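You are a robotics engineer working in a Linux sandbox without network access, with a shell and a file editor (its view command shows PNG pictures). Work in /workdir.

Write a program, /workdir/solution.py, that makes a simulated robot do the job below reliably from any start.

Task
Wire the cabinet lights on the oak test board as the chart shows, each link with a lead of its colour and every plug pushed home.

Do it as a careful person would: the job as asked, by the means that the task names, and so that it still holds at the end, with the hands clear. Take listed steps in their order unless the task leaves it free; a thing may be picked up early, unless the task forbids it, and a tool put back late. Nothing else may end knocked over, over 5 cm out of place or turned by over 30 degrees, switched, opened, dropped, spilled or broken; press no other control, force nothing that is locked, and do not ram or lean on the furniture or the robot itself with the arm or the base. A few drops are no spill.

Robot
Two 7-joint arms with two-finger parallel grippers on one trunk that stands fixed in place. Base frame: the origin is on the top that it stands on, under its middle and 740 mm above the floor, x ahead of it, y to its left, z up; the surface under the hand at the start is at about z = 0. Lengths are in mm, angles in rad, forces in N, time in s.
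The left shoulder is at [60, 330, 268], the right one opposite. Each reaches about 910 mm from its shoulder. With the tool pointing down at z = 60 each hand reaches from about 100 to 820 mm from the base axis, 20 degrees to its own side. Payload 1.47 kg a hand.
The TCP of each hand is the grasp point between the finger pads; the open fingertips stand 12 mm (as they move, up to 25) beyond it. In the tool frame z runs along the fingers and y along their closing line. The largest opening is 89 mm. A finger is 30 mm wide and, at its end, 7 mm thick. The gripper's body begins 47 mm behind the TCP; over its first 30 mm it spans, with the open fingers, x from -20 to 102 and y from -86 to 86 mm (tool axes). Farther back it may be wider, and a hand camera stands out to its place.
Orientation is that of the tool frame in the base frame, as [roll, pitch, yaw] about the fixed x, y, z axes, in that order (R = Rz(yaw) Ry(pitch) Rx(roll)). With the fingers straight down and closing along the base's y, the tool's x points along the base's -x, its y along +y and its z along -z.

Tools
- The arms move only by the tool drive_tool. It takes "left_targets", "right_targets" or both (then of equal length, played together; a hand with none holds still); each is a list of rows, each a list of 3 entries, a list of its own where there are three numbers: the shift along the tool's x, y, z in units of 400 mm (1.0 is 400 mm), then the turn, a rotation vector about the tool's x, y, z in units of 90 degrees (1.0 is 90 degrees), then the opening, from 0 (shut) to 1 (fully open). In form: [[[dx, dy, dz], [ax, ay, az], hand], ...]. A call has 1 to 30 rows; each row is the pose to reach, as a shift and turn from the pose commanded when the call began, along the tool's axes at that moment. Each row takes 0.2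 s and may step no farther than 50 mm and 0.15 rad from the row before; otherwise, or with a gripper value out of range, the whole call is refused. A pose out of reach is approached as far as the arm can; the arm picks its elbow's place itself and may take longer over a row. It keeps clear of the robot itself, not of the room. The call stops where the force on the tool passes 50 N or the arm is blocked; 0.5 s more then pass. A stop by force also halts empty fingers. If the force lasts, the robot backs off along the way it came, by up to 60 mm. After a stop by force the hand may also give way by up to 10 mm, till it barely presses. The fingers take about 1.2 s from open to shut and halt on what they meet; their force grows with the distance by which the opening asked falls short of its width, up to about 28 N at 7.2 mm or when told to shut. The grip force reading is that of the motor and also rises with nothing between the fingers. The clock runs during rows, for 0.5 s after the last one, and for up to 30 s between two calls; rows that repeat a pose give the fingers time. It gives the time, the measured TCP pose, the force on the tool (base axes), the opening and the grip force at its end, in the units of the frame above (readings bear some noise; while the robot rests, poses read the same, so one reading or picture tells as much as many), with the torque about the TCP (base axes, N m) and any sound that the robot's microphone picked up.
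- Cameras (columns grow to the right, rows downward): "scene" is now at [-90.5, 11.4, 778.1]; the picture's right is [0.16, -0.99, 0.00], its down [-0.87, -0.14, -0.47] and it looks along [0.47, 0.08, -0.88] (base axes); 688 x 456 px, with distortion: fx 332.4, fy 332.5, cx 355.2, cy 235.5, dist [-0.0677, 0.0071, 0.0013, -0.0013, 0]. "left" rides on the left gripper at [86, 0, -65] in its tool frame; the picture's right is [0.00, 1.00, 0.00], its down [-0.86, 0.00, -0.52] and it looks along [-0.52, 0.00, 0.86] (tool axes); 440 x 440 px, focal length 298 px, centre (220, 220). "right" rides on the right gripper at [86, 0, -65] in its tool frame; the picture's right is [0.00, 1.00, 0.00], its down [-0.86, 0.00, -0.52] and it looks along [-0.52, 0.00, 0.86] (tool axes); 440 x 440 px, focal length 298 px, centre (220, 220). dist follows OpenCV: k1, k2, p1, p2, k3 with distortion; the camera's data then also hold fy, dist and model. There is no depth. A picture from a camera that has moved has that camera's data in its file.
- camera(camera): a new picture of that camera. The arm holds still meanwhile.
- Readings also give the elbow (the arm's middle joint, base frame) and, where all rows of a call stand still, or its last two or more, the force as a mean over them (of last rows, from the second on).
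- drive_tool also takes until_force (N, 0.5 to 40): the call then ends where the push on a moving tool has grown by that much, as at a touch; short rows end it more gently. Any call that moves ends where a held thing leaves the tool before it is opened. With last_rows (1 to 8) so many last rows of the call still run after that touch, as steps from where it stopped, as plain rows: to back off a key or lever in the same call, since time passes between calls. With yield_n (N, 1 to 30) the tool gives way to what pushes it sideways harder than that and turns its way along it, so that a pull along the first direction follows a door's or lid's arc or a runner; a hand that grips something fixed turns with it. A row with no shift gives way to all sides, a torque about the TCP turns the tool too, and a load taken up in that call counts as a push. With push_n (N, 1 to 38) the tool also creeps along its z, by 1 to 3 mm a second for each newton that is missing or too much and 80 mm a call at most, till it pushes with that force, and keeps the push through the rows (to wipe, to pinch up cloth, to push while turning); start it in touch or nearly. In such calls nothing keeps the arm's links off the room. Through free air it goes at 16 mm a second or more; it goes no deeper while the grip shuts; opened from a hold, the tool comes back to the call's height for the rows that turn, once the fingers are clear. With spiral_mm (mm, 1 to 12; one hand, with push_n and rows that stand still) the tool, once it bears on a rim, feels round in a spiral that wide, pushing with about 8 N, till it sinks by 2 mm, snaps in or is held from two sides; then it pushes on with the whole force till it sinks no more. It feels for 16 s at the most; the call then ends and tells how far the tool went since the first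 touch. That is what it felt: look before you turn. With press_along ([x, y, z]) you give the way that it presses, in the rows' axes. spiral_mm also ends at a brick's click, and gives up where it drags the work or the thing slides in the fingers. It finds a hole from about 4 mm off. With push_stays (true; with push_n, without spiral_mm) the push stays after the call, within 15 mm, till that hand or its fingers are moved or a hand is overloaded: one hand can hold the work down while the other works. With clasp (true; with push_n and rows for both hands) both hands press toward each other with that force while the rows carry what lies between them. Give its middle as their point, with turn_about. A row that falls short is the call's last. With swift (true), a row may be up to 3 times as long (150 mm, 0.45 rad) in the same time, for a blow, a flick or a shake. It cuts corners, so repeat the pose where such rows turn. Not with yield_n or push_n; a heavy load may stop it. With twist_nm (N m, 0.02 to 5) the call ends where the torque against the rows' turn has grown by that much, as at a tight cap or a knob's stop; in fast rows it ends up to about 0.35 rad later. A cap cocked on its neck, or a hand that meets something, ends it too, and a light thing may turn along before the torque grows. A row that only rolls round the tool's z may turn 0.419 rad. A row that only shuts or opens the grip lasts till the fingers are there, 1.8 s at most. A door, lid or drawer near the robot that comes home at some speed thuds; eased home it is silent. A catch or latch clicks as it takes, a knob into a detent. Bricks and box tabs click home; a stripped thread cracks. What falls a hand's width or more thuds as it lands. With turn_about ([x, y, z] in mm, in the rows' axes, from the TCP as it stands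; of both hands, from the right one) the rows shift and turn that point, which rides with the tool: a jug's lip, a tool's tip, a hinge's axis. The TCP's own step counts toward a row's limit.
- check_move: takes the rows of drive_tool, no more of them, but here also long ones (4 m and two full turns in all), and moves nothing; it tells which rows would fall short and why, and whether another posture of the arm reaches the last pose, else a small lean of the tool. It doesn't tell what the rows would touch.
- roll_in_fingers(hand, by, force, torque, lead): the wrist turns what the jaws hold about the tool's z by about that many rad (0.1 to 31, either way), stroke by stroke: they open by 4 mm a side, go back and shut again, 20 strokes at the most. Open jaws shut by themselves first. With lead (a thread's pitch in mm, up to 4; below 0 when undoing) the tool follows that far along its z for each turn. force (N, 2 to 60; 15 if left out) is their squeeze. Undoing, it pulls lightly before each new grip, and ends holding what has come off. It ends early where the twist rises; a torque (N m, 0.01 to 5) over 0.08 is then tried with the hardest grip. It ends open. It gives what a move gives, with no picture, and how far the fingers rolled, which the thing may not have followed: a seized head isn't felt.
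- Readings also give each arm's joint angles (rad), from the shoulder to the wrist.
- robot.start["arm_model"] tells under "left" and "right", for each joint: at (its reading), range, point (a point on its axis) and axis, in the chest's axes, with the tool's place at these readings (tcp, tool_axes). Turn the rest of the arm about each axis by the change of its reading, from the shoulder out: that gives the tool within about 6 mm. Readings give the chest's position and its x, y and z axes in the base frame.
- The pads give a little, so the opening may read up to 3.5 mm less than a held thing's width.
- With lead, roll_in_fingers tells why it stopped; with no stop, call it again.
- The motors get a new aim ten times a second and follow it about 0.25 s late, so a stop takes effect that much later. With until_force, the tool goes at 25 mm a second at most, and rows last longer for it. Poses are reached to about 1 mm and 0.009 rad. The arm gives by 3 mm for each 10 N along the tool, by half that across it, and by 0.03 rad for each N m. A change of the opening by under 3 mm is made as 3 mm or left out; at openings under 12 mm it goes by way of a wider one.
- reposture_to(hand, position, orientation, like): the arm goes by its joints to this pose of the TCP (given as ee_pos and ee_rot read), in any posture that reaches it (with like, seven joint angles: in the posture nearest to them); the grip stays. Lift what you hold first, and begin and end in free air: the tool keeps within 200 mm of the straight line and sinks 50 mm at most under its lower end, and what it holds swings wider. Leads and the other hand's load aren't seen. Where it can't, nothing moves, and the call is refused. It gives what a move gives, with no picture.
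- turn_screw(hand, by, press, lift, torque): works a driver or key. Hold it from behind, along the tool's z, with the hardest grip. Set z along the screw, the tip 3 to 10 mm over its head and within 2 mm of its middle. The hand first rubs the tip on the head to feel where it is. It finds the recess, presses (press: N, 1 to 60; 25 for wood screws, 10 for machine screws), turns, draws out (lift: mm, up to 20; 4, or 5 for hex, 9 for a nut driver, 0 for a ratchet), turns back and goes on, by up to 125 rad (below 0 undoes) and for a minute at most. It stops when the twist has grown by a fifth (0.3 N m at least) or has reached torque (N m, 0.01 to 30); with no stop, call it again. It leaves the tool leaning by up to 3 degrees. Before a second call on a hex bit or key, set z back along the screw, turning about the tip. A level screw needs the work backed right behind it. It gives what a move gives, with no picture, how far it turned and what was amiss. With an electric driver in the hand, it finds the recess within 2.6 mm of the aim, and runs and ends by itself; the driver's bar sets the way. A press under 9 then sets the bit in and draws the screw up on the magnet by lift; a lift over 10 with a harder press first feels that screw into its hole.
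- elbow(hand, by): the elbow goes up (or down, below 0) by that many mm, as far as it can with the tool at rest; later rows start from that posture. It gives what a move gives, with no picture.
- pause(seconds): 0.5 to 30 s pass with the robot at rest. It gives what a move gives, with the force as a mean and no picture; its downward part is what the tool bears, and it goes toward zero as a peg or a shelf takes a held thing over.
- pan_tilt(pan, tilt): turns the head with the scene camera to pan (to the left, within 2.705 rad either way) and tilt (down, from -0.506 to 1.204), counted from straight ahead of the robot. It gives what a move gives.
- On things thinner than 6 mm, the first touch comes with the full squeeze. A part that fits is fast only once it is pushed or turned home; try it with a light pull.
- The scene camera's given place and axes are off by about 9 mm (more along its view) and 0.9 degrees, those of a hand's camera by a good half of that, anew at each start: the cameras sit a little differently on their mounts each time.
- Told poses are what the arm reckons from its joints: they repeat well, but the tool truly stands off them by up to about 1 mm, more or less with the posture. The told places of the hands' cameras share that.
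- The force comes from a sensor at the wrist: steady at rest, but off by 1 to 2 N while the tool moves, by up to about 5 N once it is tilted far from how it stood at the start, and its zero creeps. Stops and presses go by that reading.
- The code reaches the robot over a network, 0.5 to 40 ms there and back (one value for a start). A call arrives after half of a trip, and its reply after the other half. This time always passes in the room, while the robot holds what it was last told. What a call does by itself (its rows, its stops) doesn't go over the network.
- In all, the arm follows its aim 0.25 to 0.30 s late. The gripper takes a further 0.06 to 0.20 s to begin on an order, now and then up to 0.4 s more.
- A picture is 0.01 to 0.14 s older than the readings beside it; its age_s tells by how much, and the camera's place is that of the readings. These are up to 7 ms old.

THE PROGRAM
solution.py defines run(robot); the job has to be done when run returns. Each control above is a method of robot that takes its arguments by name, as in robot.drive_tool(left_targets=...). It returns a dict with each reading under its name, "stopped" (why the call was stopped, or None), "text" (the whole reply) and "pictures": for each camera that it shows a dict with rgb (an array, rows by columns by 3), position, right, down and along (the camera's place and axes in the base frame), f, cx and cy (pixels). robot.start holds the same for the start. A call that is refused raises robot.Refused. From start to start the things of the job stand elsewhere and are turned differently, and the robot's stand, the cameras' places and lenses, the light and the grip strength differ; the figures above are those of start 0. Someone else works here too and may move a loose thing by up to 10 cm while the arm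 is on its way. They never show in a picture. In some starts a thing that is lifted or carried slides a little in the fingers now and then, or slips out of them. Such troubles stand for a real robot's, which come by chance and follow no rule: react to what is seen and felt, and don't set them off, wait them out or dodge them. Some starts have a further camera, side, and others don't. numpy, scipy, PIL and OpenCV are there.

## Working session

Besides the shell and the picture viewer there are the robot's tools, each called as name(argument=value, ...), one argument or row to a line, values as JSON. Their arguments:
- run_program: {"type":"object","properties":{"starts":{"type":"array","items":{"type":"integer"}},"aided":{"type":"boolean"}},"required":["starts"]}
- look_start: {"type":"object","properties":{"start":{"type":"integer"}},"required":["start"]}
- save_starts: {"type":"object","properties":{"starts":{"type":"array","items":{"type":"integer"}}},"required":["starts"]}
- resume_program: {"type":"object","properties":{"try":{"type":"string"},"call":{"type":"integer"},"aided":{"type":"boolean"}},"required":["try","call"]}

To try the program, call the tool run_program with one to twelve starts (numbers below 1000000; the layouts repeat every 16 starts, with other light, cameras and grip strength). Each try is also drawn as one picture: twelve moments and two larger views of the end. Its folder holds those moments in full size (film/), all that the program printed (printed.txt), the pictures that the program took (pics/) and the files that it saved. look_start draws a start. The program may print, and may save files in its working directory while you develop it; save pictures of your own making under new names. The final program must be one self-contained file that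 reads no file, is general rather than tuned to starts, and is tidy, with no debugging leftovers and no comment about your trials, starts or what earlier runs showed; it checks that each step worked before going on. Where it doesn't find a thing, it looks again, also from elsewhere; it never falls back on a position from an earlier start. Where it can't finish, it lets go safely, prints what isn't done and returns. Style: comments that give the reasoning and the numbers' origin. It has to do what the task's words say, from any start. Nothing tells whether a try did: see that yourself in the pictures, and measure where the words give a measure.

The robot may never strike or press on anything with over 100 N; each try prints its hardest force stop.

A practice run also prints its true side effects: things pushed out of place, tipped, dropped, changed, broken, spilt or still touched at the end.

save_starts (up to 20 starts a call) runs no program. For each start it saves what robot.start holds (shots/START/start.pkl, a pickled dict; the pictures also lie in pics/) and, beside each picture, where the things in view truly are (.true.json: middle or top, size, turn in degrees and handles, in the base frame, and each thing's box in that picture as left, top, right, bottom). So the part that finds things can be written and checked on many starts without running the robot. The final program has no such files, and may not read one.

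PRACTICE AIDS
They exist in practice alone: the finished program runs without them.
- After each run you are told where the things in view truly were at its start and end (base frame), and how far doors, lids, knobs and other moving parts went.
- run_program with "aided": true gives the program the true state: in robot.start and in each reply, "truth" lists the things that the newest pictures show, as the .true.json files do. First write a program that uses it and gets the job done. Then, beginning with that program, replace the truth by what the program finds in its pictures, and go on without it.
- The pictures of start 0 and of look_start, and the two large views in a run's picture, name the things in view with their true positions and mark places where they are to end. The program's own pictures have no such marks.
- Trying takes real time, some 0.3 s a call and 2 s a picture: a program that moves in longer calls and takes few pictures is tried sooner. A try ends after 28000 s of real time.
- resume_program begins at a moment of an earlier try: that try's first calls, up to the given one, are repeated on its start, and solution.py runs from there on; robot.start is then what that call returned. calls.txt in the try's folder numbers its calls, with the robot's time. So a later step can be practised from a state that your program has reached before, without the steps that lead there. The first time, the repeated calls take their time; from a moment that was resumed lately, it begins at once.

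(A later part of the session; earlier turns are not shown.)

```bash
cd /workdir && cat src/p4_plan.py
```

```text
# ---------------------------------------------------------------------------
# Which plug is which, and which goes in next
# ---------------------------------------------------------------------------

NO_CORD = 35.0        # a traced cord costs 4 to 15; beyond this none was seen at all


class End:
    """One end of a lead: where its plug was last seen, and its socket once it is in."""

    def __init__(self, plug):
        self.colour, self.plug = plug.colour, plug
        self.other = self.socket = None
        self.cord = None          # its course, from this end on
        self.setbacks = 0
        self.parked = False
        self.pinned = False       # the fingers have found something lying over its plug

    def join(self, other, cord):
        self.other, self.cord, other.other, other.cord = other, cord, self, cord[::-1]

    def leg(self):
        """Its course from the pin's tip to where the lead's bend begins."""
        return np.vstack([self.plug.point(np.arange(28.0, -SLEEVE_END, -Trace.STEP)),
                          self.cord[:len(self.cord) * 2 // 5]])


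def pairings(items):
    """All ways to split some items into pairs."""
    if not items:
        yield []
    for k in range(1, len(items)):
        for rest in pairings([*items[1:k], *items[k + 1:]]):
            yield [(items[0], items[k])] + rest


def cords_between(views, plugs, heights):
    """For each two plugs, the cost and the course of a cord between them."""
    traces = [Trace(views, plug, z) for plug, z in zip(plugs, heights)]
    cords = {}
    for a, b in itertools.combinations(range(len(plugs)), 2):
        cost, course = traces[a].join(traces[b])
        cost = min(cost, NO_CORD)
        cords[a, b], cords[b, a] = (cost, course), (cost, course[::-1])
    return cords


def unlike_abreast(a, b):
    """How far two plugs are from lying side by side, pointing the same way."""
    along, across = heading(a.yaw + wrap(b.yaw - a.yaw) / 2) @ (b.xy - a.xy)
    return 3 * np.log1p(np.array([along / 3, (abs(across) - 60) / 3, wrap(b.yaw - a.yaw) / 0.04]) ** 2).sum()


def pair_up(views, plugs, count):
    """Join so many of the plugs of one colour into leads, and give their ends.

    Where two cords meet at a shallow angle, a picture can't tell whether they
    cross or only touch. It then counts that a lead laid out folded in two has
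    its plugs abreast, as far apart as its bend is wide: some 60 mm.
    """
    cords = cords_between(views, plugs, [BODY_RADIUS] * len(plugs))

    def cost(a, b):
        return cords[a, b][0] + unlike_abreast(plugs[a], plugs[b]) - 60 * (plugs[a].score + plugs[b].score)

    pairs = min((pairs for chosen in itertools.combinations(range(len(plugs)), count)
                 for pairs in pairings(chosen)), key=lambda pairs: sum(cost(*pair) for pair in pairs))
    ends = []
    for a, b in pairs:
        ends += End(plugs[a]), End(plugs[b])
        ends[-2].join(ends[-1], cords[a, b][1])
    return ends


def follow(views, ends, found):
    """Tell which of the plugs found is which loose end, all of one colour.

    A plug that lies as it lay is the same plug. Of those that have moved, the
    nearer is the likelier, and the cords have their say. An end that suits
    none of them is taken to be hidden where it was.
    """
    loose = [end for end in ends if end.socket is None]
    plugged = [end for end in ends if end.socket]
    cords = cords_between(views, found + [end.plug for end in plugged],
                          [BODY_RADIUS] * len(found) + [SOCKET_Z] * len(plugged))
    hidden = range(-max(1, len(loose) - len(found)), 0)

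    def unlikely(end, plug):
        moved = np.linalg.norm(plug.xy - end.plug.xy) + 20 * abs(wrap(plug.yaw - end.plug.yaw))
        return 6 * np.log1p((moved / 8) ** 2) - 60 * plug.score

    single = {(end, k): unlikely(end, plug) for end in loose for k, plug in enumerate(found)}
    fixed = {end: len(found) + k for k, end in enumerate(plugged)}

    def cost(index):
        return (sum(single.get((end, index[end]), -3.0) for end in loose)
                + sum(cords.get((index[end], index[end.other]), [NO_CORD])[0] for end in ends) / 2)

    index = min(({**fixed, **dict(zip(loose, choice))}
                 for choice in itertools.permutations([*range(len(found)), *hidden], len(loose))), key=cost)
    for end in loose:
        end.plug = found[index[end]] if index[end] >= 0 else Plug(end.colour, end.plug.xy, end.plug.yaw)
    for end in ends:
        end.cord = cords.get((index[end], index[end.other]), [NO_CORD, end.cord])[1]


def retrace(views, ends):
    """How the cords join some plugged ends of one colour, if plainly otherwise than was thought.

    Gives (end, end, course) for each lead then, else nothing.
    """
    cords = cords_between(views, [end.plug for end in ends], [SOCKET_Z] * len(ends))
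    thought = sum(cords[k, ends.index(end.other)][0] for k, end in enumerate(ends)) / 2
    cost, pairs = min((sum(cords[pair][0] for pair in pairs), pairs) for pairs in pairings(range(len(ends))))
    return [(ends[a], ends[b], cords[a, b][1]) for a, b in pairs if cost < thought - NO_CORD / 2]


def leads_of(ends):
    """One end of each lead."""
    return [end for end in ends if ends.index(end) < ends.index(end.other)]


def best_wiring(board, ends):
    """A socket for each end as the chart asks: the one it is in, else the nearest sideways.

    A long way drags a cord through the other leads. Counting the squares keeps
    the leads, and the two legs of each, in their order from left to right.
    """
    def cost(plan):
        return (sum(end.socket not in (None, socket) for end, socket in plan),
                sum((board.uv(end.plug.xy)[1] - SOCKET_V[socket]) ** 2 for end, socket in plan))

    wiring = {}
    for colour in COLOURS:
        mine = [end for lead in leads_of(ends) if lead.colour == colour for end in (lead, lead.other)]
        wiring.update(min((list(zip(mine, sum(turned, ())))
                           for links in itertools.permutations((a, b) for a, c, b in CHART if c == colour)
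                           for turned in itertools.product(*((link, link[::-1]) for link in links))), key=cost))
    return wiring


def harm(board, ends, end, socket):
    """How badly plugging an end in now would bury or sweep each other loose plug, 0 to 1.

    Its cord will run straight out of the socket, and from there to its bend.
    """
    leg = np.vstack([end.plug.xy, end.cord[:len(end.cord) * 2 // 5]])
    lay = np.vstack([board.point(np.array([0.0, -85.0]), SOCKET_V[socket]), leg[-1]])
    swept = np.vstack([lay, leg[::-1]]).astype(np.float32)
    harms = {}
    for other in ends:
        if other is not end and other.socket is None:
            xy = other.plug.point(GRIP_AT)
            buried = np.clip((40 - distance_to_course(xy, lay)) / 20, 0, 1)
            passed = cv2.pointPolygonTest(swept, tuple(xy.tolist()), True) > 2 * BODY_RADIUS
            harms[other] = max(buried, 0.7 * passed)
    return harms


def folded(board, end, socket):
    """Where a loose end lies out of the way: beside its plugged partner, as the cord's bend wants it.

    45 mm to the side leaves room for the fingers between any two sockets.
    """
    v = SOCKET_V[end.other.socket]
    return Plug(end.colour, board.point(-48.0, v + 45.0 * np.sign(SOCKET_V[socket] - v)), board.yaw)


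def next_move(board, ends, wiring, hindered):
    """The end to take next, and a place to park it if it isn't to go in yet.

    The move that harms the other loose plugs least comes first: waiting only
    lessens the harm of the rest. Some links cross, so two ends can each be in
    the other's way; the one whose partner is in already then steps aside.
    """
    harms = {end: harm(board, ends, end, wiring[end]) for end in ends if end.socket is None}

    def trouble(end):
        return hindered[end] + 0.3 * end.setbacks

    def way(end):
        return abs(board.uv(end.plug.xy)[1] - SOCKET_V[wiring[end]])

    moves = [(sum(harms[end].values()) + trouble(end) + way(end) / 1000, end, None) for end in harms]
    for end in harms:
        spot = end.other.socket and not end.parked and folded(board, end, wiring[end])
        if spot and np.linalg.norm(spot.xy - end.plug.xy) > 20:
            in_way = [other for other in harms if harms[other].get(end, 0) > 0.3]
            moves += [(sum(harms[other].values()) - harms[other][end] + way(other) / 1000 + trouble(end) + 0.3,
                       end, spot) for other in in_way]
    return min(moves, key=lambda move: move[0])[1:]


# ---------------------------------------------------------------------------
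# Untangling
# ---------------------------------------------------------------------------

ELBOW_ROOM = 28.0     # between two legs: a finger at its opening takes 18.5 mm, the next plug 6.5


def gap(a, b, side=0):
    """How far leg a lies to the left of leg b, along the plug that lies farther back.

    Given a side (1 for left, -1 for right): how far it keeps to that side at least.
    """
    (right, on_b), (left, on_a) = side_of(a[4:13], b), side_of(b[4:13], a)
    gaps = -right if on_b.mean() >= on_a.mean() else left
    return (side * gaps).min() if side else gaps.mean()


def touching(a, b):
    return distance_to_course(np.vstack([a.leg(), a.cord, a.other.leg()]), b.cord).min() < 2 * CORD_RADIUS + 2


def unweave(a, b, found, wiring):
    """For two leads with these crossings, an end and the ends that it is to be lifted over.

    Leads that lie now over, now under each other are hooked; drawn apart, they
    would twist their loose plugs together. So the crossing nearest the plugs is
    undone, by its upper leg, till one lead lies wholly on top. That one is then
    lifted to its own side of the other. Gives None when nothing is left to do.
    """
    if not found:
        return None
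    if len({on_top for _, _, on_top in found}) > 1:
        firsts = {a: min(found), a.other: max(found),
                  b: min(found, key=lambda c: c[1]), b.other: max(found, key=lambda c: c[1])}
        pairs = [(p, q) for p in (a, a.other) for q in (b, b.other) if firsts[p] is firsts[q]]
        if not pairs:
            return None
        p, q = min(pairs, key=lambda pair: abs(gap(pair[0].leg(), pair[1].leg())))
        return (p, [q]) if firsts[p][2] else (q, [p])
    upper, lower = ((a, a.other), (b, b.other)) if found[0][2] else ((b, b.other), (a, a.other))
    side = np.sign(sum(SOCKET_V[wiring[p]] - SOCKET_V[wiring[q]] for p, q in zip(upper, lower)))
    for end in sorted(upper, key=lambda end: -side * gap(end.leg(), end.other.leg())):
        astray = [other for other in lower if side * gap(end.leg(), other.leg()) < 0]
        if astray:
            return end, astray
    return None


def swing(board, ends, end, sides, room=ELBOW_ROOM):
    """Where to lay an end so that its leg is on given sides of some legs, and stays so to the rest.

    sides holds (leg, 1 for its left or -1). The leg swings about the lead's
    bend. If a neighbour leaves no room, that one is to give way first; so this
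    gives the end to move, and its spot.
    """
    own = end.leg()
    others = [other for other in ends if other is not end and other.socket is None
              and not any(np.array_equal(other.leg(), leg) for leg, _ in sides)]
    kept = [(other.leg(), np.sign(gap(own, other.leg()))) for other in others]
    length, yaw = np.linalg.norm(end.plug.xy - own[-1]), np.arctan2(*(end.plug.xy - own[-1])[::-1])
    options = []
    for turn, stretch in itertools.product(np.arange(-0.9, 0.91, 0.03), (0.0, -20.0, 20.0)):
        spot = Plug(end.colour, own[-1] + (length + stretch) * heading(yaw + turn)[0], yaw + turn)
        if not board.covers(spot.xy, 36.0):
            leg = spot.point(np.arange(28.0, -length - stretch, -Trace.STEP))
            asked, lacking = (np.array([max(wanted - gap(leg, *other), 0) for other in group])
                              for group, wanted in ((sides, room), (kept, ELBOW_ROOM)))
            options.append((10 * asked @ asked + lacking @ lacking + 20 * abs(turn) + abs(stretch) / 2,
                            spot, leg, lacking))
    _, spot, leg, lacking = min(options, key=lambda option: option[0])
    if lacking.max() > 4.0 and room == ELBOW_ROOM:
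        k = lacking.argmax()
        rest = [other for other in ends if other is not end]
        return swing(board, rest, others[k], [(leg, -kept[k][1])], ELBOW_ROOM + 8)
    return end, spot


# ---------------------------------------------------------------------------
# Room for the fingers
# ---------------------------------------------------------------------------

FINGER_HALF = 16.0                # half a finger's width
FINGER_REACH = 25.0               # the tips stand so far beyond the TCP when nearly shut
# A finger's thickness at some heights over its tip, from its outline in a picture.
FINGER_HEIGHTS, FINGER_THICKNESS = (0, 18, 20, 40, 47, 58), (7, 7, 11, 11, 16, 25)
# Gripped so far behind its middle, a plug goes home with the fingers 5 mm off the module.
GRIP_AT = -7.0
BODY_OPENING, CORD_OPENING = 23.0, 16.0
WRIST_TURN = 2.1                  # the last joint's 3.05, less the arm's own yaw of up to 0.9
HANGING = 60.0                    # so much of a plugged cord is too high for a fingertip to pass over


class Grip:
    """A place for the fingers on a lead: the TCP, the yaw and the opening to come with."""

    def __init__(self, xy, yaw, opening, along):
        self.xy, self.yaw, self.opening = np.asarray(xy, float), wrap(yaw), opening
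        self.along = along            # how far ahead of the plug's middle
        # The wrist can't turn all the way round, so it may take the lead the other way about.
        self.backwards = abs(self.yaw) > WRIST_TURN
        self.hand_yaw = wrap(self.yaw + np.pi * self.backwards)

    def points(self, along, across):
        ahead, left = heading(self.yaw)
        return self.xy + np.multiply.outer(along, ahead) + np.multiply.outer(across, left)

    def count_within(self, points, half):
        """How many points lie along the fingers, up to half a width off the middle."""
        along, across = heading(self.yaw) @ (points - self.xy).T
        return int(((np.abs(along) < FINGER_HALF + CORD_RADIUS) & (np.abs(across) < half)).sum())


def body_grip(plug, along=GRIP_AT, askew=0.0):
    """Fingers that come askew open wider, and turn the plug their way as they shut."""
    return Grip(plug.point(along), plug.yaw + askew, BODY_OPENING + 2 * BODY_HALF * abs(np.sin(askew)), along)


def cord_grips(plug, cord):
    """Grips on the sleeve and on the cord up to its middle."""
    course = np.vstack([plug.point(np.arange(-4.0, -SLEEVE_END, -Trace.STEP)), cord[:len(cord) // 2]])
    grips = []
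    for k in range(7, len(course) - 3):
        dx, dy = course[k - 3] - course[k + 3]
        grips.append(Grip(course[k - 3:k + 4].mean(0), np.arctan2(dy, dx), CORD_OPENING, -4.0 - k * Trace.STEP))
    return grips


def blocked(board, ends, grip):
    """Whether the fingers would meet the board, a module, or a plug that is in or its hanging cord."""
    def outline(z):
        half = grip.opening / 2 + np.interp(z, FINGER_HEIGHTS, FINGER_THICKNESS)
        along, across = np.meshgrid(np.linspace(-FINGER_HALF, FINGER_HALF, 7), np.linspace(-half, half, 13))
        return grip.points(along.ravel(), across.ravel())

    if board.covers(outline(BOARD_TOP), 2.0).any() or board.covers(outline(MODULE_TOP), 2.0 - BOARD_LIP).any():
        return True
    u, v = board.uv(outline(SOCKET_Z + BODY_RADIUS))
    for end in ends:
        if end.socket:
            if ((u > -BODY_HALF - SLEEVE_END) & (np.abs(v - SOCKET_V[end.socket]) < BODY_RADIUS + 2.5)).any():
                return True
            # A cord that only grazes a finger's back is brushed aside.
            if grip.count_within(end.cord[:int(HANGING / Trace.STEP)], grip.opening / 2 + FINGER_THICKNESS[0]):
                return True
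    return False


def clutter(views, board, ends, end, grip, margin=1.0):
    """Roughly how many mm² of other leads lie where the fingers come down, or between them."""
    half = grip.opening / 2 + FINGER_THICKNESS[0] + margin
    along, across = np.meshgrid(np.arange(-FINGER_HALF - margin, FINGER_HALF + margin, 1.5),
                                np.arange(-half, half, 1.5))
    xy = grip.points(along.ravel(), across.ravel())
    xy = xy[~board.covers(xy, 8.0)]                       # the board's shadow is no cord
    own = np.minimum(distance_to_course(xy, end.plug.point(np.array([-BODY_HALF, 22.0]))) - BODY_RADIUS,
                     distance_to_course(xy, end.cord[:len(end.cord) // 2]) - CORD_RADIUS) < 4.0
    tints = tints_at(views, at_height(xy[~own], CORD_RADIUS))
    seen = 1.5 ** 2 * (np.max([tints[colour] for colour in COLOURS], 0) > 0.55).sum()
    # The traces also tell of cords that run along the lead itself.
    others = [o for o in ends if o is not end]
    cords = np.vstack([o.cord[:len(o.cord) // 2] for o in others])
    plugs = np.vstack([o.plug.point(np.arange(-SLEEVE_END, BODY_HALF + 10, Trace.STEP)) for o in others])
    traced = Trace.STEP * (2 * CORD_RADIUS * grip.count_within(cords, half + CORD_RADIUS)
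                           + 2 * BODY_RADIUS * grip.count_within(plugs, half + BODY_RADIUS - 2))
    return max(seen, traced)


def lies_by_plug(ends, end, grip):
    """Whether a finger would come down on the body of another loose plug."""
    return any(grip.count_within(o.plug.point(np.arange(-BODY_HALF, BODY_HALF + 1, 4)),
                                 grip.opening / 2 + FINGER_THICKNESS[0] + BODY_RADIUS - 1)
               for o in ends if o is not end and o.socket is None)
```

```bash
cd /workdir && cat src/dev.py tmp/lg.sh tmp/rv.py tmp/lib.py; ls runs | tail -30
```

```text
# ======================= development harness (not in the final) =======================
import pickle, time, builtins, traceback
_LOG = open('dev.txt', 'w')
_V = []
_S = {'truth': None, 'job': None, 't0': time.time()}
def dlog(*a):
    j = _S['job']
    _LOG.write('[%5.0f] ' % (j.arms.readings['t'] if j else 0) + ' '.join(str(x) for x in a) + '\n'); _LOG.flush()
def _r(x, n=1): return np.round(np.asarray(x, float), n).tolist()
class _Spy:
    def __init__(s, robot): s._r = robot; s.n = 0
    def __getattr__(s, k): return getattr(s._r, k)
    def camera(s, **kw):
        r = s._r.camera(**kw); s.n += 1; _S['truth'] = r.get('truth'); return r
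    def reposture_to(s, **kw):
        r = s._r.reposture_to(**kw); s.n += 1
        dlog('REPOSTURE', kw['hand'], _r(r[kw['hand'] + '_joint angles']), r['stopped'])
        return r
    def check_move(s, **kw):
        r = s._r.check_move(**kw); s.n += 1
        if 'every row' not in r['text']: dlog('  check', r['text'][:300])
        return r
    def drive_tool(s, **kw):
        r = s._r.drive_tool(**kw); s.n += 1
        hs = [h for h in ('left', 'right') if h + '_targets' in kw]
        extra = [l[:200] for l in r['text'].split('\n') if l and not l.startswith(('left', 'right', 'chest', 'head', 't:', 'stopped'))]
        opts = {k: v for k, v in kw.items() if 'targets' not in k}
        dlog('  #%d' % s.n, len(kw[hs[0] + '_targets']), opts or '', *['%s %s F%s op%.1f' % (h[0], _r(r[h + '_ee_pos']), _r(r[h + '_force']), r[h + '_opening']) for h in hs], 'el', [int(r[h + '_elbow'][1]) for h in hs], (r['stopped'] or '').split('; the commanded')[0].replace('the force on the tool changed by as much as was asked', 'touch'), extra or '')
        return r
def _wrap(cls, name, before=None, after=None):
    f = getattr(cls, name) if cls else globals()[name]
    def g(*a, **k):
        if before: before(*a, **k)
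        r = f(*a, **k)
        if after: after(r, *a, **k)
        return r
    if cls: setattr(cls, name, g)
    else: globals()[name] = g
def _keep(view, hand):
    _V.append(dict(rgb=view.rgb.astype(np.uint8), place=view.place, axes=view.axes, lens=view.lens, free=view.free > 0, truth=_S['truth'],
                   hand=hand.name, tcp=hand.place, R=hand.axes, opening=hand.opening, t=hand.arms.readings['t'], call=hand.arms.robot.n))
    dlog('  view', len(_V) - 1, hand.name, _r(hand.joints))
_wrap(Hand, 'look', after=_keep)
_STATES = []
def _nm(j, e): return '%s%d' % (e.colour[0], j.ends.index(e))
def _survey(r, j):
    _STATES.append(dict(t=j.arms.readings['t'], views=list(range(len(_V) - len(j.views), len(_V))), board=(j.board.origin, j.board.yaw),
                        ends=[dict(colour=e.colour, xy=e.plug.xy.copy(), yaw=e.plug.yaw, score=e.plug.score, socket=e.socket, other=j.ends.index(e.other), cord=e.cord) for e in j.ends]))
    dlog('SURVEY', len(_STATES) - 1, ' '.join('%s(%d,%d,%d|%.2f)' % (_nm(j, e), *e.plug.xy, np.degrees(e.plug.yaw), e.plug.score) for e in j.ends if not e.socket))
_wrap(Job, 'survey', after=_survey)
_wrap(None, 'crossings', after=lambda r, a, b: dlog('CROSSINGS', _r(a[0], 0), _r(b[0], 0), len(a), len(b), [(int(i), int(j), bool(t)) for i, j, t in r]))
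_wrap(None, 'unweave', after=lambda r, *a: dlog('UNWEAVE', r and (_nm(_S['job'], r[0]), [_nm(_S['job'], o) for o in r[1]])))
_wrap(Job, 'move_plug', before=lambda j, e, s, p: dlog('MOVE', _nm(j, e), '->', 'PARK' if p else s, 'call', j.arms.robot.n))
_wrap(Job, 'look_closely', after=lambda r, j, h, e, *a: dlog('CLOSE', _r(e.plug.xy), _r(np.degrees(e.plug.yaw)), '%.2f' % e.plug.score, 'hindrance', min(999, j.hindrance([r] + j.views, e, body_grip(e.plug)))))
_wrap(Job, 'come_down', after=lambda r, j, h, g: dlog('DOWN', h.name, _r(g.xy), _r(np.degrees(g.yaw)), 'along', g.along, 'open %.0f' % g.opening, 'height %.1f' % r))
_wrap(Job, 'take_plug', after=lambda r, j, h, *a: dlog('TOOK over %.1f opening %.1f' % (r, h.opening)))
_wrap(Job, 'lay_down', after=lambda r, j, h, e, *a: dlog('LAID', _r(e.plug.xy)))
_wrap(Hand, 'reaches', after=lambda r, h, *a: r or dlog('UNREACHABLE', h.name, _r(a[-1][0]), _r(np.degrees(np.arctan2(-a[-1][1][1, 0], -a[-1][1][0, 0])))))
_wrap(Job, 'pull_clear', before=lambda j, *a, **k: dlog('PULL CLEAR'))
_wrap(Job, 'sight_sockets', after=lambda r, j, b: dlog('BOARD', r, _r(b.origin), [(_r(h.board.origin), _r(np.degrees(h.board.yaw), 2)) for h in j.hands if h.board]))
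_wrap(Job, 'push_home', after=lambda r, j, h, s, g: dlog('PUSHED', r, h.name, 'du %.1f dv %.1f z %.1f' % (h.board.uv(h.place)[0] - g.along + BODY_HALF, h.board.uv(h.place)[1] - SOCKET_V[s], h.place[2])))
_wrap(Hand, 'calibrate', after=lambda r, h, s: dlog('CAL', h.name, _r(r, 2), _r(h.mount[0], 3)))
def _held(tag):
    def f(*a, **k):
        j = _S['job']; h = [x for x in a if isinstance(x, Hand)][0]
        if h.opening < 8: return
        h.look()
        for t in _S['truth'] or []:
            if 'plug' in t['name'] and np.linalg.norm(t['centre'] - h.place) < 34:
                d = h.axes.T @ (t['centre'] - h.place)
                dlog('HELD', tag, t['name'], 'fwd %.1f side %.1f down %.1f' % (-d[0], d[1], d[2]), 'yaw', t['yaw'] + 90, 'tilt', t['tilt'])
    return f
if DEV_HELD:
    _wrap(Job, 'carry', before=_held('grasp'), after=_held('carried'))
def print(*a, **k):
    dlog('PRINT', *a); _S['prints'] = _S.get('prints', 0) + 1
    if _S['prints'] < 5 or 'Setback' not in a[0]: builtins.print(*a, **k)
_init = Job.__init__
def _init2(j, robot): _init(j, robot); _S['job'] = j
Job.__init__ = _init2
_run = run
def run(robot):
    try: _run(_Spy(robot))
    except Exception: dlog(traceback.format_exc()); builtins.print(traceback.format_exc()[-600:])
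    j = _S['job']
    builtins.print('plugged', len(j.plugged), 'surveys', len(_STATES), 't %.0f real %.0f' % (j.arms.readings['t'], time.time() - _S['t0']))
    pickle.dump(dict(views=_V, states=_STATES), open('dev.pkl', 'wb'))
#!/bin/sh
# lg.sh run t0 t1 [all]
awk -F'[][]' -v a=$2 -v b=$3 '$2+0>=a && $2+0<=b' /workdir/runs/$1/dev.txt | if [ -n "$4" ]; then grep -v ' view '; else grep -v '^\[ *[0-9]*\]   '; fi | cut -c1-${W:-190}
import pickle,glob,sys
for f in sorted(glob.glob('/workdir/src/p[1-4]_*.py')): exec(open(f).read())
def save(n,im): cv2.imwrite('/workdir/tmp/'+n+'.png',np.clip(im,0,255).astype(np.uint8)[...,::-1] if im.ndim==3 else np.clip(im,0,255).astype(np.uint8))
def loadrun(r): return pickle.load(open(glob.glob('/workdir/runs/'+r+'/dev.pkl')[0],'rb'))
def mkview(d):
    v=View(d['rgb'],d['place'],d['axes'],d['lens']); v.free=d['free'].astype(np.float32); v.d=d; return v
def ortho(D,k,y0=None,y1=None,step=1.3,draw=True):
    S=D['states'][k]; b=Board(*S['board']); V=[mkview(D['views'][j]) for j in S['views']]
    if y0 is None: y0,y1=b.origin[1]+480,b.origin[1]-480
    x0=b.origin[0]+40
    X,Y=np.meshgrid(np.arange(x0,x0-360,-step),np.arange(y0,y1,-step),indexing='ij'); P=at_height(np.stack([X,Y],-1),4.)
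    im=np.zeros(P.shape,np.float32); near=np.full(X.shape,np.inf)
    for v in V:
        a,f=v.look_up(P); d=np.linalg.norm(P-v.place,axis=-1); m=f&(d<near); im[m]=a[m]; near[m]=d[m]
    px=lambda q:np.c_[(y0-q[:,1])/step,(x0-q[:,0])/step].round().astype(np.int32)
    if draw:
        for i,e in enumerate(S['ends']):
            if e['other']>i: cv2.polylines(im,[px(e['cord'])],False,[(0,255,255),(255,0,255),(255,255,255)][i%3],1)
            if not e['socket']: cv2.putText(im,str(i),tuple(map(int,px(e['xy'][None])[0]+[7,0])),0,0.45,(0,0,255),1)
    cv2.putText(im,'%d t%d'%(k,S['t']),(5,im.shape[0]-8),0,0.6,(0,0,255),2)
    return im
def grid(T,n):
    T=list(T)
    while len(T)%n: T.append(0*T[0])
    return np.vstack([np.hstack(T[k:k+n]) for k in range(0,len(T),n)])
if __name__=='__main__':
    D=loadrun(sys.argv[1]); ks=eval(sys.argv[2]); yy=eval(sys.argv[3]) if len(sys.argv)>3 else (None,None)
    T=[ortho(D,k,*yy,draw=len(sys.argv)<5) for k in ks]
    save('a',grid(T,max(1,min(len(T),1600//T[0].shape[1]))))
import pickle,glob,sys
for f in sorted(glob.glob('/workdir/src/p[1-4]_*.py')): exec(open(f).read())
def save(n,im): cv2.imwrite('/workdir/tmp/'+n+'.png',np.clip(im,0,255).astype(np.uint8)[...,::-1] if im.ndim==3 else np.clip(im,0,255).astype(np.uint8))
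def loadrun(r): return pickle.load(open(glob.glob('/workdir/runs/'+r+'/dev.pkl')[0],'rb'))
def mkview(d):
    v=View(d['rgb'],d['place'],d['axes'],d['lens']); v.free=d['free'].astype(np.float32); v.d=d; return v
def ortho(D,k,y0=None,y1=None,step=1.3,draw=True):
    S=D['states'][k]; b=Board(*S['board']); V=[mkview(D['views'][j]) for j in S['views']]
    if y0 is None: y0,y1=b.origin[1]+480,b.origin[1]-480
    x0=b.origin[0]+40
    X,Y=np.meshgrid(np.arange(x0,x0-360,-step),np.arange(y0,y1,-step),indexing='ij'); P=at_height(np.stack([X,Y],-1),4.)
    im=np.zeros(P.shape,np.float32); near=np.full(X.shape,np.inf)
    for v in V:
        a,f=v.look_up(P); d=np.linalg.norm(P-v.place,axis=-1); m=f&(d<near); im[m]=a[m]; near[m]=d[m]
    px=lambda q:np.c_[(y0-q[:,1])/step,(x0-q[:,0])/step].round().astype(np.int32)
    if draw:
        for i,e in enumerate(S['ends']):
            if e['other']>i: cv2.polylines(im,[px(e['cord'])],False,[(0,255,255),(255,0,255),(255,255,255)][i%3],1)
            if not e['socket']: cv2.putText(im,str(i),tuple(map(int,px(e['xy'][None])[0]+[7,0])),0,0.45,(0,0,255),1)
    cv2.putText(im,'%d t%d'%(k,S['t']),(5,im.shape[0]-8),0,0.6,(0,0,255),2)
    return im
def grid(T,n):
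    T=list(T)
    while len(T)%n: T.append(0*T[0])
    return np.vstack([np.hstack(T[k:k+n]) for k in range(0,len(T),n)])
import time
def state_ends(D,k):
    S=D['states'][k]; V=[mkview(d) for d in D['views'][:8]]
    b=fit_board(V[2:8],find_board(V[:2]),18.,3.5); S['board']=(b.origin,b.yaw)
    V=[paint(mkview(D['views'][j]),b) for j in S['views']]
    E=[End(Plug(e['colour'],e['xy'],e['yaw'])) for e in S['ends']]
    for e,d in zip(E,S['ends']): e.other=E[d['other']]; e.socket=d['socket']
    return S,b,V,E
012_start14
012_start15
012_start3
012_start5
012_start7
013_start7
014_start0
014_start1
014_start10
014_start12
014_start13
014_start15
014_start2
014_start3
014_start4
014_start5
014_start7
014_start8
015_start16
015_start17
015_start18
015_start20
015_start21
015_start23
015_start24
015_start25
015_start26
015_start28
015_start29
015_start31
```

```bash
cd /workdir && tmp/lg.sh 015_start31 0 2000 | grep -v SURVEY | head -120
```

```text
[    6] CAL left 0.95 [-2.818, 0.715, 1.894, 0.009, -0.005, 0.005, -0.177]
[    6] CAL right 0.92 [-4.916, 5.168, 11.41, 0.004, -0.003, 0.0, 0.109]
[   15] BOARD True [488.7, 38.5] [([487.1, 35.5], -0.11), ([485.7, 35.0], -0.13)]
[   17] REPOSTURE right [0.4, -0.8, 0.1, 2.4, -0.0, 1.3, 0.4] None
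[   22] REPOSTURE left [0.3, -0.8, 0.0, 2.4, -0.0, 1.3, 0.3] None
[   37] CROSSINGS [450.0, 97.0, 6.0] [353.0, 163.0, 6.0] 119 120 [(57, 29, False)]
[   37] UNWEAVE ('r4', ['r3'])
[   37] MOVE r5 -> PARK call 41
[   39] CLOSE [327.7, 220.6] 11.3 1.18 hindrance 0.0
[   43] DOWN left [320.8, 219.2] 11.3 along -7.0 open 23 height 0.3
[   45] TOOK over 18.8 opening 12.8
[   55] LAID [320.8, 245.5]
[   66] CROSSINGS [450.0, 98.0, 6.0] [353.0, 163.0, 6.0] 119 119 [(56, 29, False)]
[   66] UNWEAVE ('r4', ['r3'])
[   66] MOVE r4 -> PARK call 66
[   68] CLOSE [338.0, 162.0] 6.3 1.09 hindrance 144.0
[   72] DOWN left [331.0, 161.2] 6.3 along -7.0 open 23 height 3.7
[   74] TOOK over 22.3 opening 12.8
[   85] LAID [344.0, 215.2]
[   97] CROSSINGS [450.0, 98.0, 6.0] [359.0, 220.0, 6.0] 119 120 [(60, 33, False), (71, 23, False)]
[   97] UNWEAVE None
[  106] CROSSINGS [412.0, 6.0, 6.0] [421.0, -113.0, 6.0] 120 119 [(37, 36, True), (55, 74, False), (80, 91, False), (98, 14, False)]
[  106] UNWEAVE ('b10', ['b7'])
[  106] MOVE b6 -> PARK call 104
[  110] CLOSE [402.6, -3.3] 32.9 1.22 hindrance 0.0
[  115] DOWN left [396.7, -7.1] 32.9 along -7.0 open 23 height 0.1
[  116] TOOK over 18.8 opening 12.0
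[  126] LAID [388.9, 15.3]
[  137] CROSSINGS [400.0, 22.0, 6.0] [421.0, -113.0, 6.0] 119 120 [(37, 39, True), (55, 74, False), (78, 91, False), (98, 14, False)]
[  137] UNWEAVE ('b10', ['b7'])
[  137] MOVE b10 -> PARK call 129
[  139] CLOSE [410.4, -108.7] -17.3 1.24 hindrance 0.0
[  144] DOWN right [403.7, -106.6] -17.3 along -7.0 open 23 height 0.2
[  145] TOOK over 18.8 opening 12.8
[  157] LAID [415.1, -29.3]
[  168] CROSSINGS [398.0, 20.0, 6.0] [426.0, -32.0, 6.0] 118 120 [(36, 39, True), (57, 73, False), (72, 85, False)]
[  168] UNWEAVE ('b6', ['b10'])
[  168] MOVE b7 -> PARK call 154
[  170] CLOSE [421.4, -63.3] 28.6 1.19 hindrance 0.0
[  175] DOWN right [415.3, -66.6] 28.6 along -7.0 open 23 height 0.2
[  176] TOOK over 18.7 opening 12.8
[  187] LAID [433.5, -98.4]
[  198] CROSSINGS [398.0, 20.0, 6.0] [426.0, -33.0, 6.0] 119 119 [(36, 39, True), (59, 72, False), (72, 83, False)]
[  198] UNWEAVE ('b6', ['b10'])
[  198] MOVE b6 -> PARK call 179
[  200] CLOSE [389.9, 12.4] 24.0 1.22 hindrance 0.0
[  205] DOWN right [383.5, 9.6] 24.0 along -7.0 open 23 height 0.2
[  206] TOOK over 18.7 opening 12.0
[  219] LAID [410.2, -65.4]
[  230] CROSSINGS [424.0, -67.0, 6.0] [426.0, -33.0, 6.0] 119 119 [(58, 71, False), (72, 84, False)]
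[  230] UNWEAVE ('b10', ['b6', 'b7'])
[  230] MOVE b10 -> PARK call 204
[  232] CLOSE [412.1, -33.5] 6.0 1.25 hindrance 0.0
[  236] DOWN right [405.1, -34.2] 6.0 along -7.0 open 23 height 2.6
[  238] TOOK over 21.9 opening 12.8
[  252] LAID [403.4, -150.5]
[  262] CROSSINGS [426.0, -70.0, 6.0] [417.0, -159.0, 6.0] 119 119 [(38, 43, False), (56, 70, False), (72, 84, False), (91, 21, False)]
[  262] UNWEAVE None
[  262] MOVE b8 -> SINK IN call 230
[  264] CLOSE [453.9, -352.3] 19.1 1.10 hindrance 15.75
[  269] DOWN right [447.3, -354.6] 19.1 along -7.0 open 23 height 0.2
[  271] TOOK over 18.8 opening 12.8
[  284] PUSHED True right du 10.3 dv -0.5 z 55.4
[  289] MOVE y0 -> SENSOR OUT call 244
[  293] CLOSE [398.6, 356.8] -21.9 1.29 hindrance 0.0
[  298] DOWN left [392.1, 359.4] -21.9 along -7.0 open 23 height 0.3
[  299] TOOK over 18.9 opening 12.8
[  313] PUSHED True left du 3.3 dv 0.6 z 55.4
[  318] MOVE y1 -> DIMMER SENSOR call 258
[  322] CLOSE [376.4, 299.8] -34.6 1.28 hindrance 0.0
[  328] DOWN left [370.6, 303.8] -34.6 along -7.0 open 23 height 0.2
[  329] TOOK over 18.8 opening 12.4
[  344] PUSHED True left du 5.7 dv 0.3 z 55.7
[  348] MOVE r5 -> DRIVER OUT call 272
[  352] CLOSE [321.0, 245.8] 17.3 1.15 hindrance 0.0
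[  357] DOWN left [314.3, 243.7] 17.3 along -7.0 open 23 height 0.3
[  358] TOOK over 18.8 opening 12.8
[  375] PUSHED True left du 4.2 dv 0.6 z 55.3
[  380] MOVE b6 -> HOB IN call 286
[  384] CLOSE [412.9, -68.5] -5.2 1.16 hindrance 0.0
[  389] DOWN right [405.9, -67.9] -5.2 along -7.0 open 23 height 0.2
[  390] TOOK over 18.9 opening 12.8
[  409] PUSHED False right du 10.6 dv -0.2 z 55.6
[  422] LAID [416.7, 35.0]
[  422] PRINT Setback: HOB IN: the plug didn't snap in.
[  434] CROSSINGS [429.0, 39.0, 6.0] [413.0, -157.0, 6.0] 119 120 [(53, 56, False), (91, 21, False)]
[  434] UNWEAVE None
[  434] MOVE b7 -> SPLITTER 1 call 318
[  436] CLOSE [443.9, -107.2] -4.6 1.15 hindrance 0.0
[  441] DOWN right [436.9, -106.6] -4.6 along -7.0 open 23 height 0.3
[  442] TOOK over 18.7 opening 12.8
[  458] PUSHED False right du 10.7 dv 0.5 z 55.3
[  472] LAID [395.8, -78.8]
[  472] PRINT Setback: SPLITTER 1: the plug didn't snap in.
[  484] CROSSINGS [428.0, 41.0, 6.0] [406.0, -155.0, 6.0] 119 120 []
[  484] UNWEAVE None
[  484] MOVE b7 -> SPLITTER 1 call 350
[  485] CLOSE [394.8, -81.6] -4.0 1.18 hindrance 0.0
[  490] DOWN right [387.8, -81.1] -4.0 along -7.0 open 23 height 0.4
[  491] TOOK over 19.0 opening 12.8
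[  507] PUSHED False right du 11.0 dv 0.5 z 55.0
[  522] LAID [416.2, -33.7]
[  522] PRINT Setback: SPLITTER 1: the plug didn't snap in.
[  524] MOVE b6 -> HOB IN call 370
[  530] CLOSE [415.3, 35.0] 16.7 1.22 hindrance 2.25
[  535] DOWN left [408.6, 33.0] 16.7 along -7.0 open 23 height 0.1
[  536] TOOK over 18.6 opening 12.8
[  549] PUSHED True left du 8.7 dv -0.8 z 55.2
[  553] MOVE b9 -> PARK call 384
[  558] CLOSE [428.2, -294.3] 18.2 1.20 hindrance 0.0
[  562] DOWN right [421.5, -296.5] 18.2 along -7.0 open 23 height 0.3
[  564] TOOK over 18.8 opening 12.8
[  571] LAID [436.1, -324.2]
[  574] MOVE b7 -> SPLITTER 1 call 397
[  578] CLOSE [431.2, -50.6] -11.0 1.22 hindrance 0.0
[  582] DOWN right [424.3, -49.3] -11.0 along -7.0 open 23 height 0.3
[  584] TOOK over 18.8 opening 12.0
[  600] PUSHED False right du 11.1 dv 0.1 z 55.8
[  613] LAID [415.7, -94.0]
[  613] PRINT Setback: SPLITTER 1: the plug didn't snap in.
```

```bash
cd /workdir && W=330 tmp/lg.sh 015_start31 270 290 all;  W=330 tmp/lg.sh 015_start31 388 412 all; grep PUSHED runs/015_start*/dev.txt | awk '{print $0}' | sed 's/runs.015_//; s/.dev.txt//' | awk '{printf "%s", $0; if (NR%2) printf "   |  "; else print ""}' | sed 's/PUSHED //g' | cut -c1-170
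```

```text
[  271] TOOK over 18.8 opening 12.8
[  271]   #237 10 {'until_force': 7.0} r [441.5, -370.3, 54.7] F[-0.5, 0.1, -0.2] op12.8 el [-333]  
[  277]   #238 20 {'until_force': 3.0} r [462.1, -370.4, 54.7] F[-1.3, -0.5, 0.0] op12.8 el [-332] stopped in row 20 (right hand): touch 
[  281]   #239 10 {'push_n': 25.0, 'press_along': [1, 0, 0], 'spiral_mm': 5.0} r [474.1, -370.5, 55.4] F[-1.7, 0.0, 0.4] op12.8 el [-331] stopped in row 10 (right hand): it sank and bears again, or is held from two sides ['the right tool went since the first touch: [10.2, -0.2, 0.9]', 'heard: snap']
[  284] PUSHED True right du 10.3 dv -0.5 z 55.4
[  284]   #240 1  r [474.1, -370.6, 55.5] F[-0.3, 0.1, 0.0] op23.1 el [-331]  
[  286]   #241 3  r [474.2, -370.3, 114.6] F[-0.3, 0.4, 0.2] op23.1 el [-333]  
[  287]   #242 9  l [332.1, 251.5, 339.7] F[0.1, -0.3, -0.5] op88.8 r [329.8, -198.3, 341.2] F[-0.5, 0.0, 0.0] op88.8 el [387, -365]  
[  289] SURVEY 8 y0(398,355,-21|1.12) y1(376,300,-21|1.12) r2(436,99,-8|1.19) r3(444,159,-7|1.20) r4(346,213,24|1.02) r5(321,245,17|0.91) b6(411,-69,-4|1.16) b7(435,-101,7|1.20) b9(427,-293,18|1.17) b10(404,-151,-32|0.89) b11(383,-171,-20|1.01)
[  289] MOVE y0 -> SENSOR OUT call 244
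[  289]   #245 7  l [383.4, 355.8, 114.9] F[0.0, 0.3, -0.4] op23.1 r [330.3, -198.5, 341.2] F[-0.5, 0.1, 0.1] op88.8 el [355, -365]  
[  389] DOWN right [405.9, -67.9] -5.2 along -7.0 open 23 height 0.2
[  389]   #292 1  r [406.0, -68.3, 25.4] F[-0.4, 0.0, 0.4] op12.8 el [-277]  
[  390] TOOK over 18.9 opening 12.8
[  390]   #293 12 {'until_force': 7.0} r [442.6, 35.0, 53.9] F[-0.6, -0.1, -0.5] op12.8 el [-241]  
[  398]   #294 20 {'until_force': 3.0} r [464.1, 35.1, 54.4] F[-1.1, -0.4, -0.3] op12.8 el [-240] stopped in row 20 (right hand): touch 
[  403]   #295 10 {'push_n': 25.0, 'press_along': [1, 0, 0], 'spiral_mm': 5.0} r [475.2, 34.8, 55.4] F[-1.8, 0.1, -1.0] op12.8 el [-237] stopped in row 10 (right hand): it sank and bears again, or is held from two sides ['the right tool went since the first touch: [11.3, -0.4, 0.7]']
[  406]   #296 10 {'push_n': 35.0, 'press_along': [1, 0, 0]} r [475.3, 34.8, 55.6] F[-34.1, -13.1, 14.1] op12.8 el [-236]  
[  409] PUSHED False right du 10.6 dv -0.2 z 55.6
[  409]   #297 5  r [465.8, 34.8, 55.5] F[-1.3, -1.4, 1.0] op12.8 el [-237]  
[  410]   #298 4  r [450.5, 35.4, 55.5] F[-0.3, -0.1, -0.7] op12.8 el [-239]  
[  412]   #299 3 {'until_force': 7.0} r [410.1, 35.0, 79.6] F[-0.3, -0.1, -0.6] op12.8 el [-248]  
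start16:[  161] True left du 4.1 dv 0.0 z 54.0   |  start16:[  201] True left du 5.6 dv -1.3 z 54.2
start16:[  228] True right du 8.3 dv -0.6 z 54.9   |  start16:[  259] True right du 2.2 dv 0.4 z 55.9
start16:[  290] True left du 8.4 dv -0.1 z 54.2   |  start16:[  321] True right du 7.2 dv -0.1 z 55.0
start16:[  350] True right du 6.0 dv 0.8 z 55.7   |  start16:[  382] True left du 7.5 dv 0.7 z 54.5
start16:[  410] True left du 7.2 dv -0.0 z 54.1   |  start16:[  462] True right du 7.3 dv 0.4 z 54.3
start16:[  490] True right du 8.1 dv 0.4 z 54.8   |  start16:[  523] True right du 8.1 dv 0.7 z 54.9
start17:[  168] True left du 1.0 dv 0.0 z 55.4   |  start17:[  196] True left du 1.6 dv 0.2 z 55.8
start17:[  225] True left du 1.7 dv -0.1 z 56.3   |  start17:[  253] True left du 2.4 dv 0.1 z 55.6
start17:[  281] True right du 4.0 dv -0.4 z 55.8   |  start17:[  312] True left du 3.0 dv 0.4 z 55.9
start17:[  366] True right du 3.5 dv 0.7 z 55.5   |  start17:[  397] True right du 1.4 dv 0.6 z 54.7
start17:[  426] True right du 1.6 dv 0.7 z 55.1   |  start17:[  458] True right du 3.1 dv 0.9 z 55.5
start17:[  506] True right du 2.2 dv -0.2 z 55.3   |  start17:[  539] True right du -0.6 dv 0.3 z 55.9
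start18:[  164] True right du 7.0 dv -0.1 z 55.3   |  start18:[  202] True right du 6.9 dv -1.1 z 55.6
start18:[  236] True left du 5.6 dv -0.5 z 55.4   |  start18:[  267] True right du 4.0 dv 0.7 z 56.2
start18:[  297] True left du 5.1 dv 0.2 z 55.3   |  start18:[  327] True right du 4.0 dv 0.1 z 56.2
start18:[  354] True right du 5.3 dv -0.6 z 55.5   |  start18:[  406] True left du 5.9 dv -0.4 z 56.0
start18:[  438] True left du 4.5 dv 0.3 z 55.0   |  start18:[  490] True right du 6.9 dv -0.2 z 55.6
start18:[  518] True right du 5.0 dv 0.1 z 55.5   |  start18:[  552] True right du 6.8 dv -0.4 z 55.9
start20:[  178] True left du 4.5 dv -0.5 z 55.2   |  start20:[  206] True left du 6.4 dv -0.4 z 55.2
start20:[  239] True left du 8.3 dv -0.5 z 51.3   |  start20:[  270] True right du 10.6 dv -0.6 z 55.5
start20:[  319] True left du 5.3 dv -0.6 z 56.1   |  start20:[  351] True left du 5.3 dv -0.3 z 55.2
start20:[  402] True left du 9.0 dv -1.5 z 55.5   |  start20:[  458] True right du 6.8 dv 0.1 z 55.1
start20:[  490] True right du 7.6 dv 0.1 z 54.7   |  start20:[  518] True right du 10.5 dv 0.4 z 54.9
start20:[  552] True left du 4.8 dv -0.7 z 56.0   |  start20:[  588] False right du 10.5 dv 0.0 z 55.0
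start20:[  764] True right du 7.1 dv 0.7 z 55.6   |  start21:[  154] True left du 3.3 dv -0.4 z 54.9
start21:[  184] True right du 7.5 dv -0.7 z 55.5   |  start21:[  212] True left du 4.9 dv 0.1 z 54.1
start21:[  241] True left du 5.9 dv -1.3 z 54.6   |  start21:[  281] True left du 4.9 dv -0.0 z 55.1
start21:[  343] True left du 3.3 dv -0.3 z 54.9   |  start21:[  381] True left du 1.4 dv -0.0 z 55.3
start21:[  452] True right du 4.8 dv 0.3 z 54.8   |  start21:[  482] True right du 7.3 dv 0.3 z 54.5
start21:[  510] True right du 7.9 dv 0.6 z 56.2   |  start21:[  540] True left du 2.4 dv -0.5 z 56.4
start21:[  574] True right du 7.6 dv 0.4 z 55.8   |  start23:[  192] True left du 4.3 dv 0.5 z 56.0
start23:[  228] True left du 4.6 dv 0.7 z 55.9   |  start23:[  265] True left du 5.3 dv 0.4 z 55.3
start23:[  302] True right du 6.4 dv 0.9 z 55.5   |  start23:[  340] True right du 5.7 dv -0.1 z 55.5
start23:[  379] True left du 4.6 dv 0.6 z 56.4   |  start23:[  419] True left du 4.6 dv 0.8 z 55.2
start23:[  457] True right du 8.4 dv 0.8 z 60.1   |  start23:[  519] True left du 8.2 dv -0.2 z 55.7
start23:[  552] True left du 3.4 dv 0.2 z 56.7   |  start23:[  581] True right du 7.8 dv 0.7 z 54.7
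start23:[  635] True right du 3.4 dv 1.0 z 55.5   |  start24:[  144] True left du 3.7 dv 0.1 z 55.2
start24:[  176] True right du 9.0 dv -0.9 z 55.1   |  start24:[  207] True left du 3.4 dv -0.2 z 55.4
start24:[  236] True left du 3.5 dv 0.3 z 55.0   |  start24:[  270] True right du 9.9 dv 0.4 z 56.0
start24:[  304] True right du 8.1 dv 0.6 z 55.4   |  start24:[  334] True right du 7.0 dv -0.1 z 55.4
start24:[  361] True right du 8.6 dv 0.5 z 55.6   |  start24:[  411] True left du 6.5 dv -0.9 z 55.9
start24:[  444] True left du 2.7 dv -0.2 z 55.5   |  start24:[  499] True left du 4.6 dv 0.0 z 55.1
start24:[  532] True left du 2.9 dv 0.3 z 54.8   |  start25:[  127] True left du 1.6 dv -0.3 z 56.0
start25:[  154] True left du 2.5 dv 0.2 z 56.0   |  start25:[  183] True left du 2.5 dv 0.3 z 55.3
start25:[  214] True right du 8.2 dv -1.4 z 55.3   |  start25:[  243] True right du 7.5 dv -0.4 z 55.7
start25:[  275] True right du 8.0 dv -0.2 z 55.9   |  start25:[  334] True right du 7.6 dv -0.8 z 55.5
start25:[  362] True right du 6.2 dv 0.0 z 56.0   |  start25:[  399] True right du 3.6 dv 0.0 z 56.9
start25:[  456] True left du 3.5 dv -0.1 z 56.5   |  start25:[  489] True left du 2.5 dv 0.1 z 55.7
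start25:[  545] True right du 6.7 dv -0.1 z 55.9   |  start26:[  415] True left du 2.1 dv 0.1 z 55.6
start26:[  442] True left du 2.4 dv 0.1 z 55.6   |  start26:[  471] True right du 8.5 dv -0.3 z 55.3
start26:[  501] True right du 6.4 dv 0.5 z 55.5   |  start26:[  531] True left du 4.3 dv 0.2 z 55.2
start26:[  560] True right du 5.4 dv 1.1 z 60.7   |  start26:[  588] True right du 4.5 dv 0.6 z 55.7
start26:[  639] True left du 2.8 dv 0.2 z 55.4   |  start26:[  671] True left du 2.3 dv 0.7 z 55.3
start26:[  713] False right du -15.4 dv -4.3 z 54.3   |  start26:[  748] True right du 6.7 dv 0.7 z 55.4
start26:[  796] True right du 5.9 dv -0.0 z 55.5   |  start26:[  827] True right du 3.8 dv 1.1 z 56.6
start28:[  166] True right du 4.8 dv -0.5 z 54.4   |  start28:[  196] True left du 6.2 dv 0.5 z 54.5
start28:[  241] True left du 6.7 dv 0.4 z 53.3   |  start28:[  278] True left du 2.6 dv 0.6 z 54.6
start28:[  309] True right du 6.8 dv -1.3 z 54.1   |  start28:[  398] True right du 3.8 dv 0.2 z 54.5
start28:[  428] True right du 5.3 dv -0.2 z 54.8   |  start28:[  464] True right du 4.4 dv 0.3 z 54.2
start28:[  503] True right du 6.4 dv -0.3 z 55.5   |  start28:[  567] True right du 3.2 dv 0.4 z 59.5
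start29:[   58] True left du 3.0 dv -1.0 z 56.1   |  start29:[   86] True left du -0.6 dv -0.3 z 55.4
start29:[  120] True left du 3.8 dv 0.3 z 52.1   |  start29:[  148] True left du 1.2 dv 1.0 z 55.5
start29:[  175] True right du 6.8 dv -1.4 z 56.1   |  start29:[  208] True left du 0.7 dv 0.4 z 57.4
start29:[  240] True left du -0.2 dv 0.4 z 55.7   |  start29:[  270] True left du -0.3 dv -0.3 z 55.6
start29:[  322] True right du 7.0 dv -0.4 z 56.5   |  start29:[  350] True right du 6.8 dv 0.0 z 56.5
start29:[  379] True right du 3.4 dv 0.0 z 55.3   |  start29:[  415] True right du 7.2 dv -0.1 z 56.8
start31:[  284] True right du 10.3 dv -0.5 z 55.4   |  start31:[  313] True left du 3.3 dv 0.6 z 55.4
start31:[  344] True left du 5.7 dv 0.3 z 55.7   |  start31:[  375] True left du 4.2 dv 0.6 z 55.3
start31:[  409] False right du 10.6 dv -0.2 z 55.6   |  start31:[  458] False right du 10.7 dv 0.5 z 55.3
start31:[  507] False right du 11.0 dv 0.5 z 55.0   |  start31:[  549] True left du 8.7 dv -0.8 z 55.2
start31:[  600] False right du 11.1 dv 0.1 z 55.8   |  start31:[  644] True left du 5.6 dv 0.0 z 54.7
start31:[  674] True left du 3.4 dv 0.3 z 56.3   |  start31:[  702] True left du 4.2 dv 0.0 z 56.2
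start31:[  757] False right du 11.0 dv 0.4 z 55.7   |  start31:[  798] False right du 11.0 dv 0.4 z 55.2
start31:[  841] False right du 10.9 dv 0.8 z 55.5   |  start31:[  883] False right du 10.8 dv 0.3 z 55.6
start31:[  923] False right du 10.8 dv 0.4 z 55.7   |  start31:[  963] True right du 9.8 dv 0.6 z 55.2
start31:[ 1000] False right du 11.0 dv 0.4 z 55.6   |  start31:[ 1051] False right du 6.1 dv 0.9 z 59.6
start31:[ 1093] False right du 10.4 dv 0.5 z 51.5   |  start31:[ 1130] False right du 10.9 dv 0.6 z 55.2
start31:[ 1172] False right du 11.0 dv 0.4 z 55.4   |  start31:[ 1221] False right du 3.7 dv 1.3 z 59.2
start31:[ 1276] False right du 10.9 dv 0.2 z 55.6   |  start31:[ 1321] False right du 10.9 dv 0.3 z 55.7
start31:[ 1376] False right du 11.1 dv 0.6 z 55.4   |  start31:[ 1420] False right du 10.9 dv 0.2 z 55.4
start31:[ 1462] False right du 10.9 dv 0.4 z 55.1   |  start31:[ 1503] True right du 11.0 dv 0.4 z 55.3
start31:[ 1534] False right du 10.8 dv 0.6 z 55.7   |  start31:[ 1576] False right du 10.9 dv 0.4 z 55.4
start31:[ 1665] False right du 10.7 dv 0.5 z 55.2   |  start31:[ 1711] False right du 10.9 dv 0.5 z 54.5
start31:[ 1781] False right du 10.8 dv 0.4 z 55.1   |  
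```

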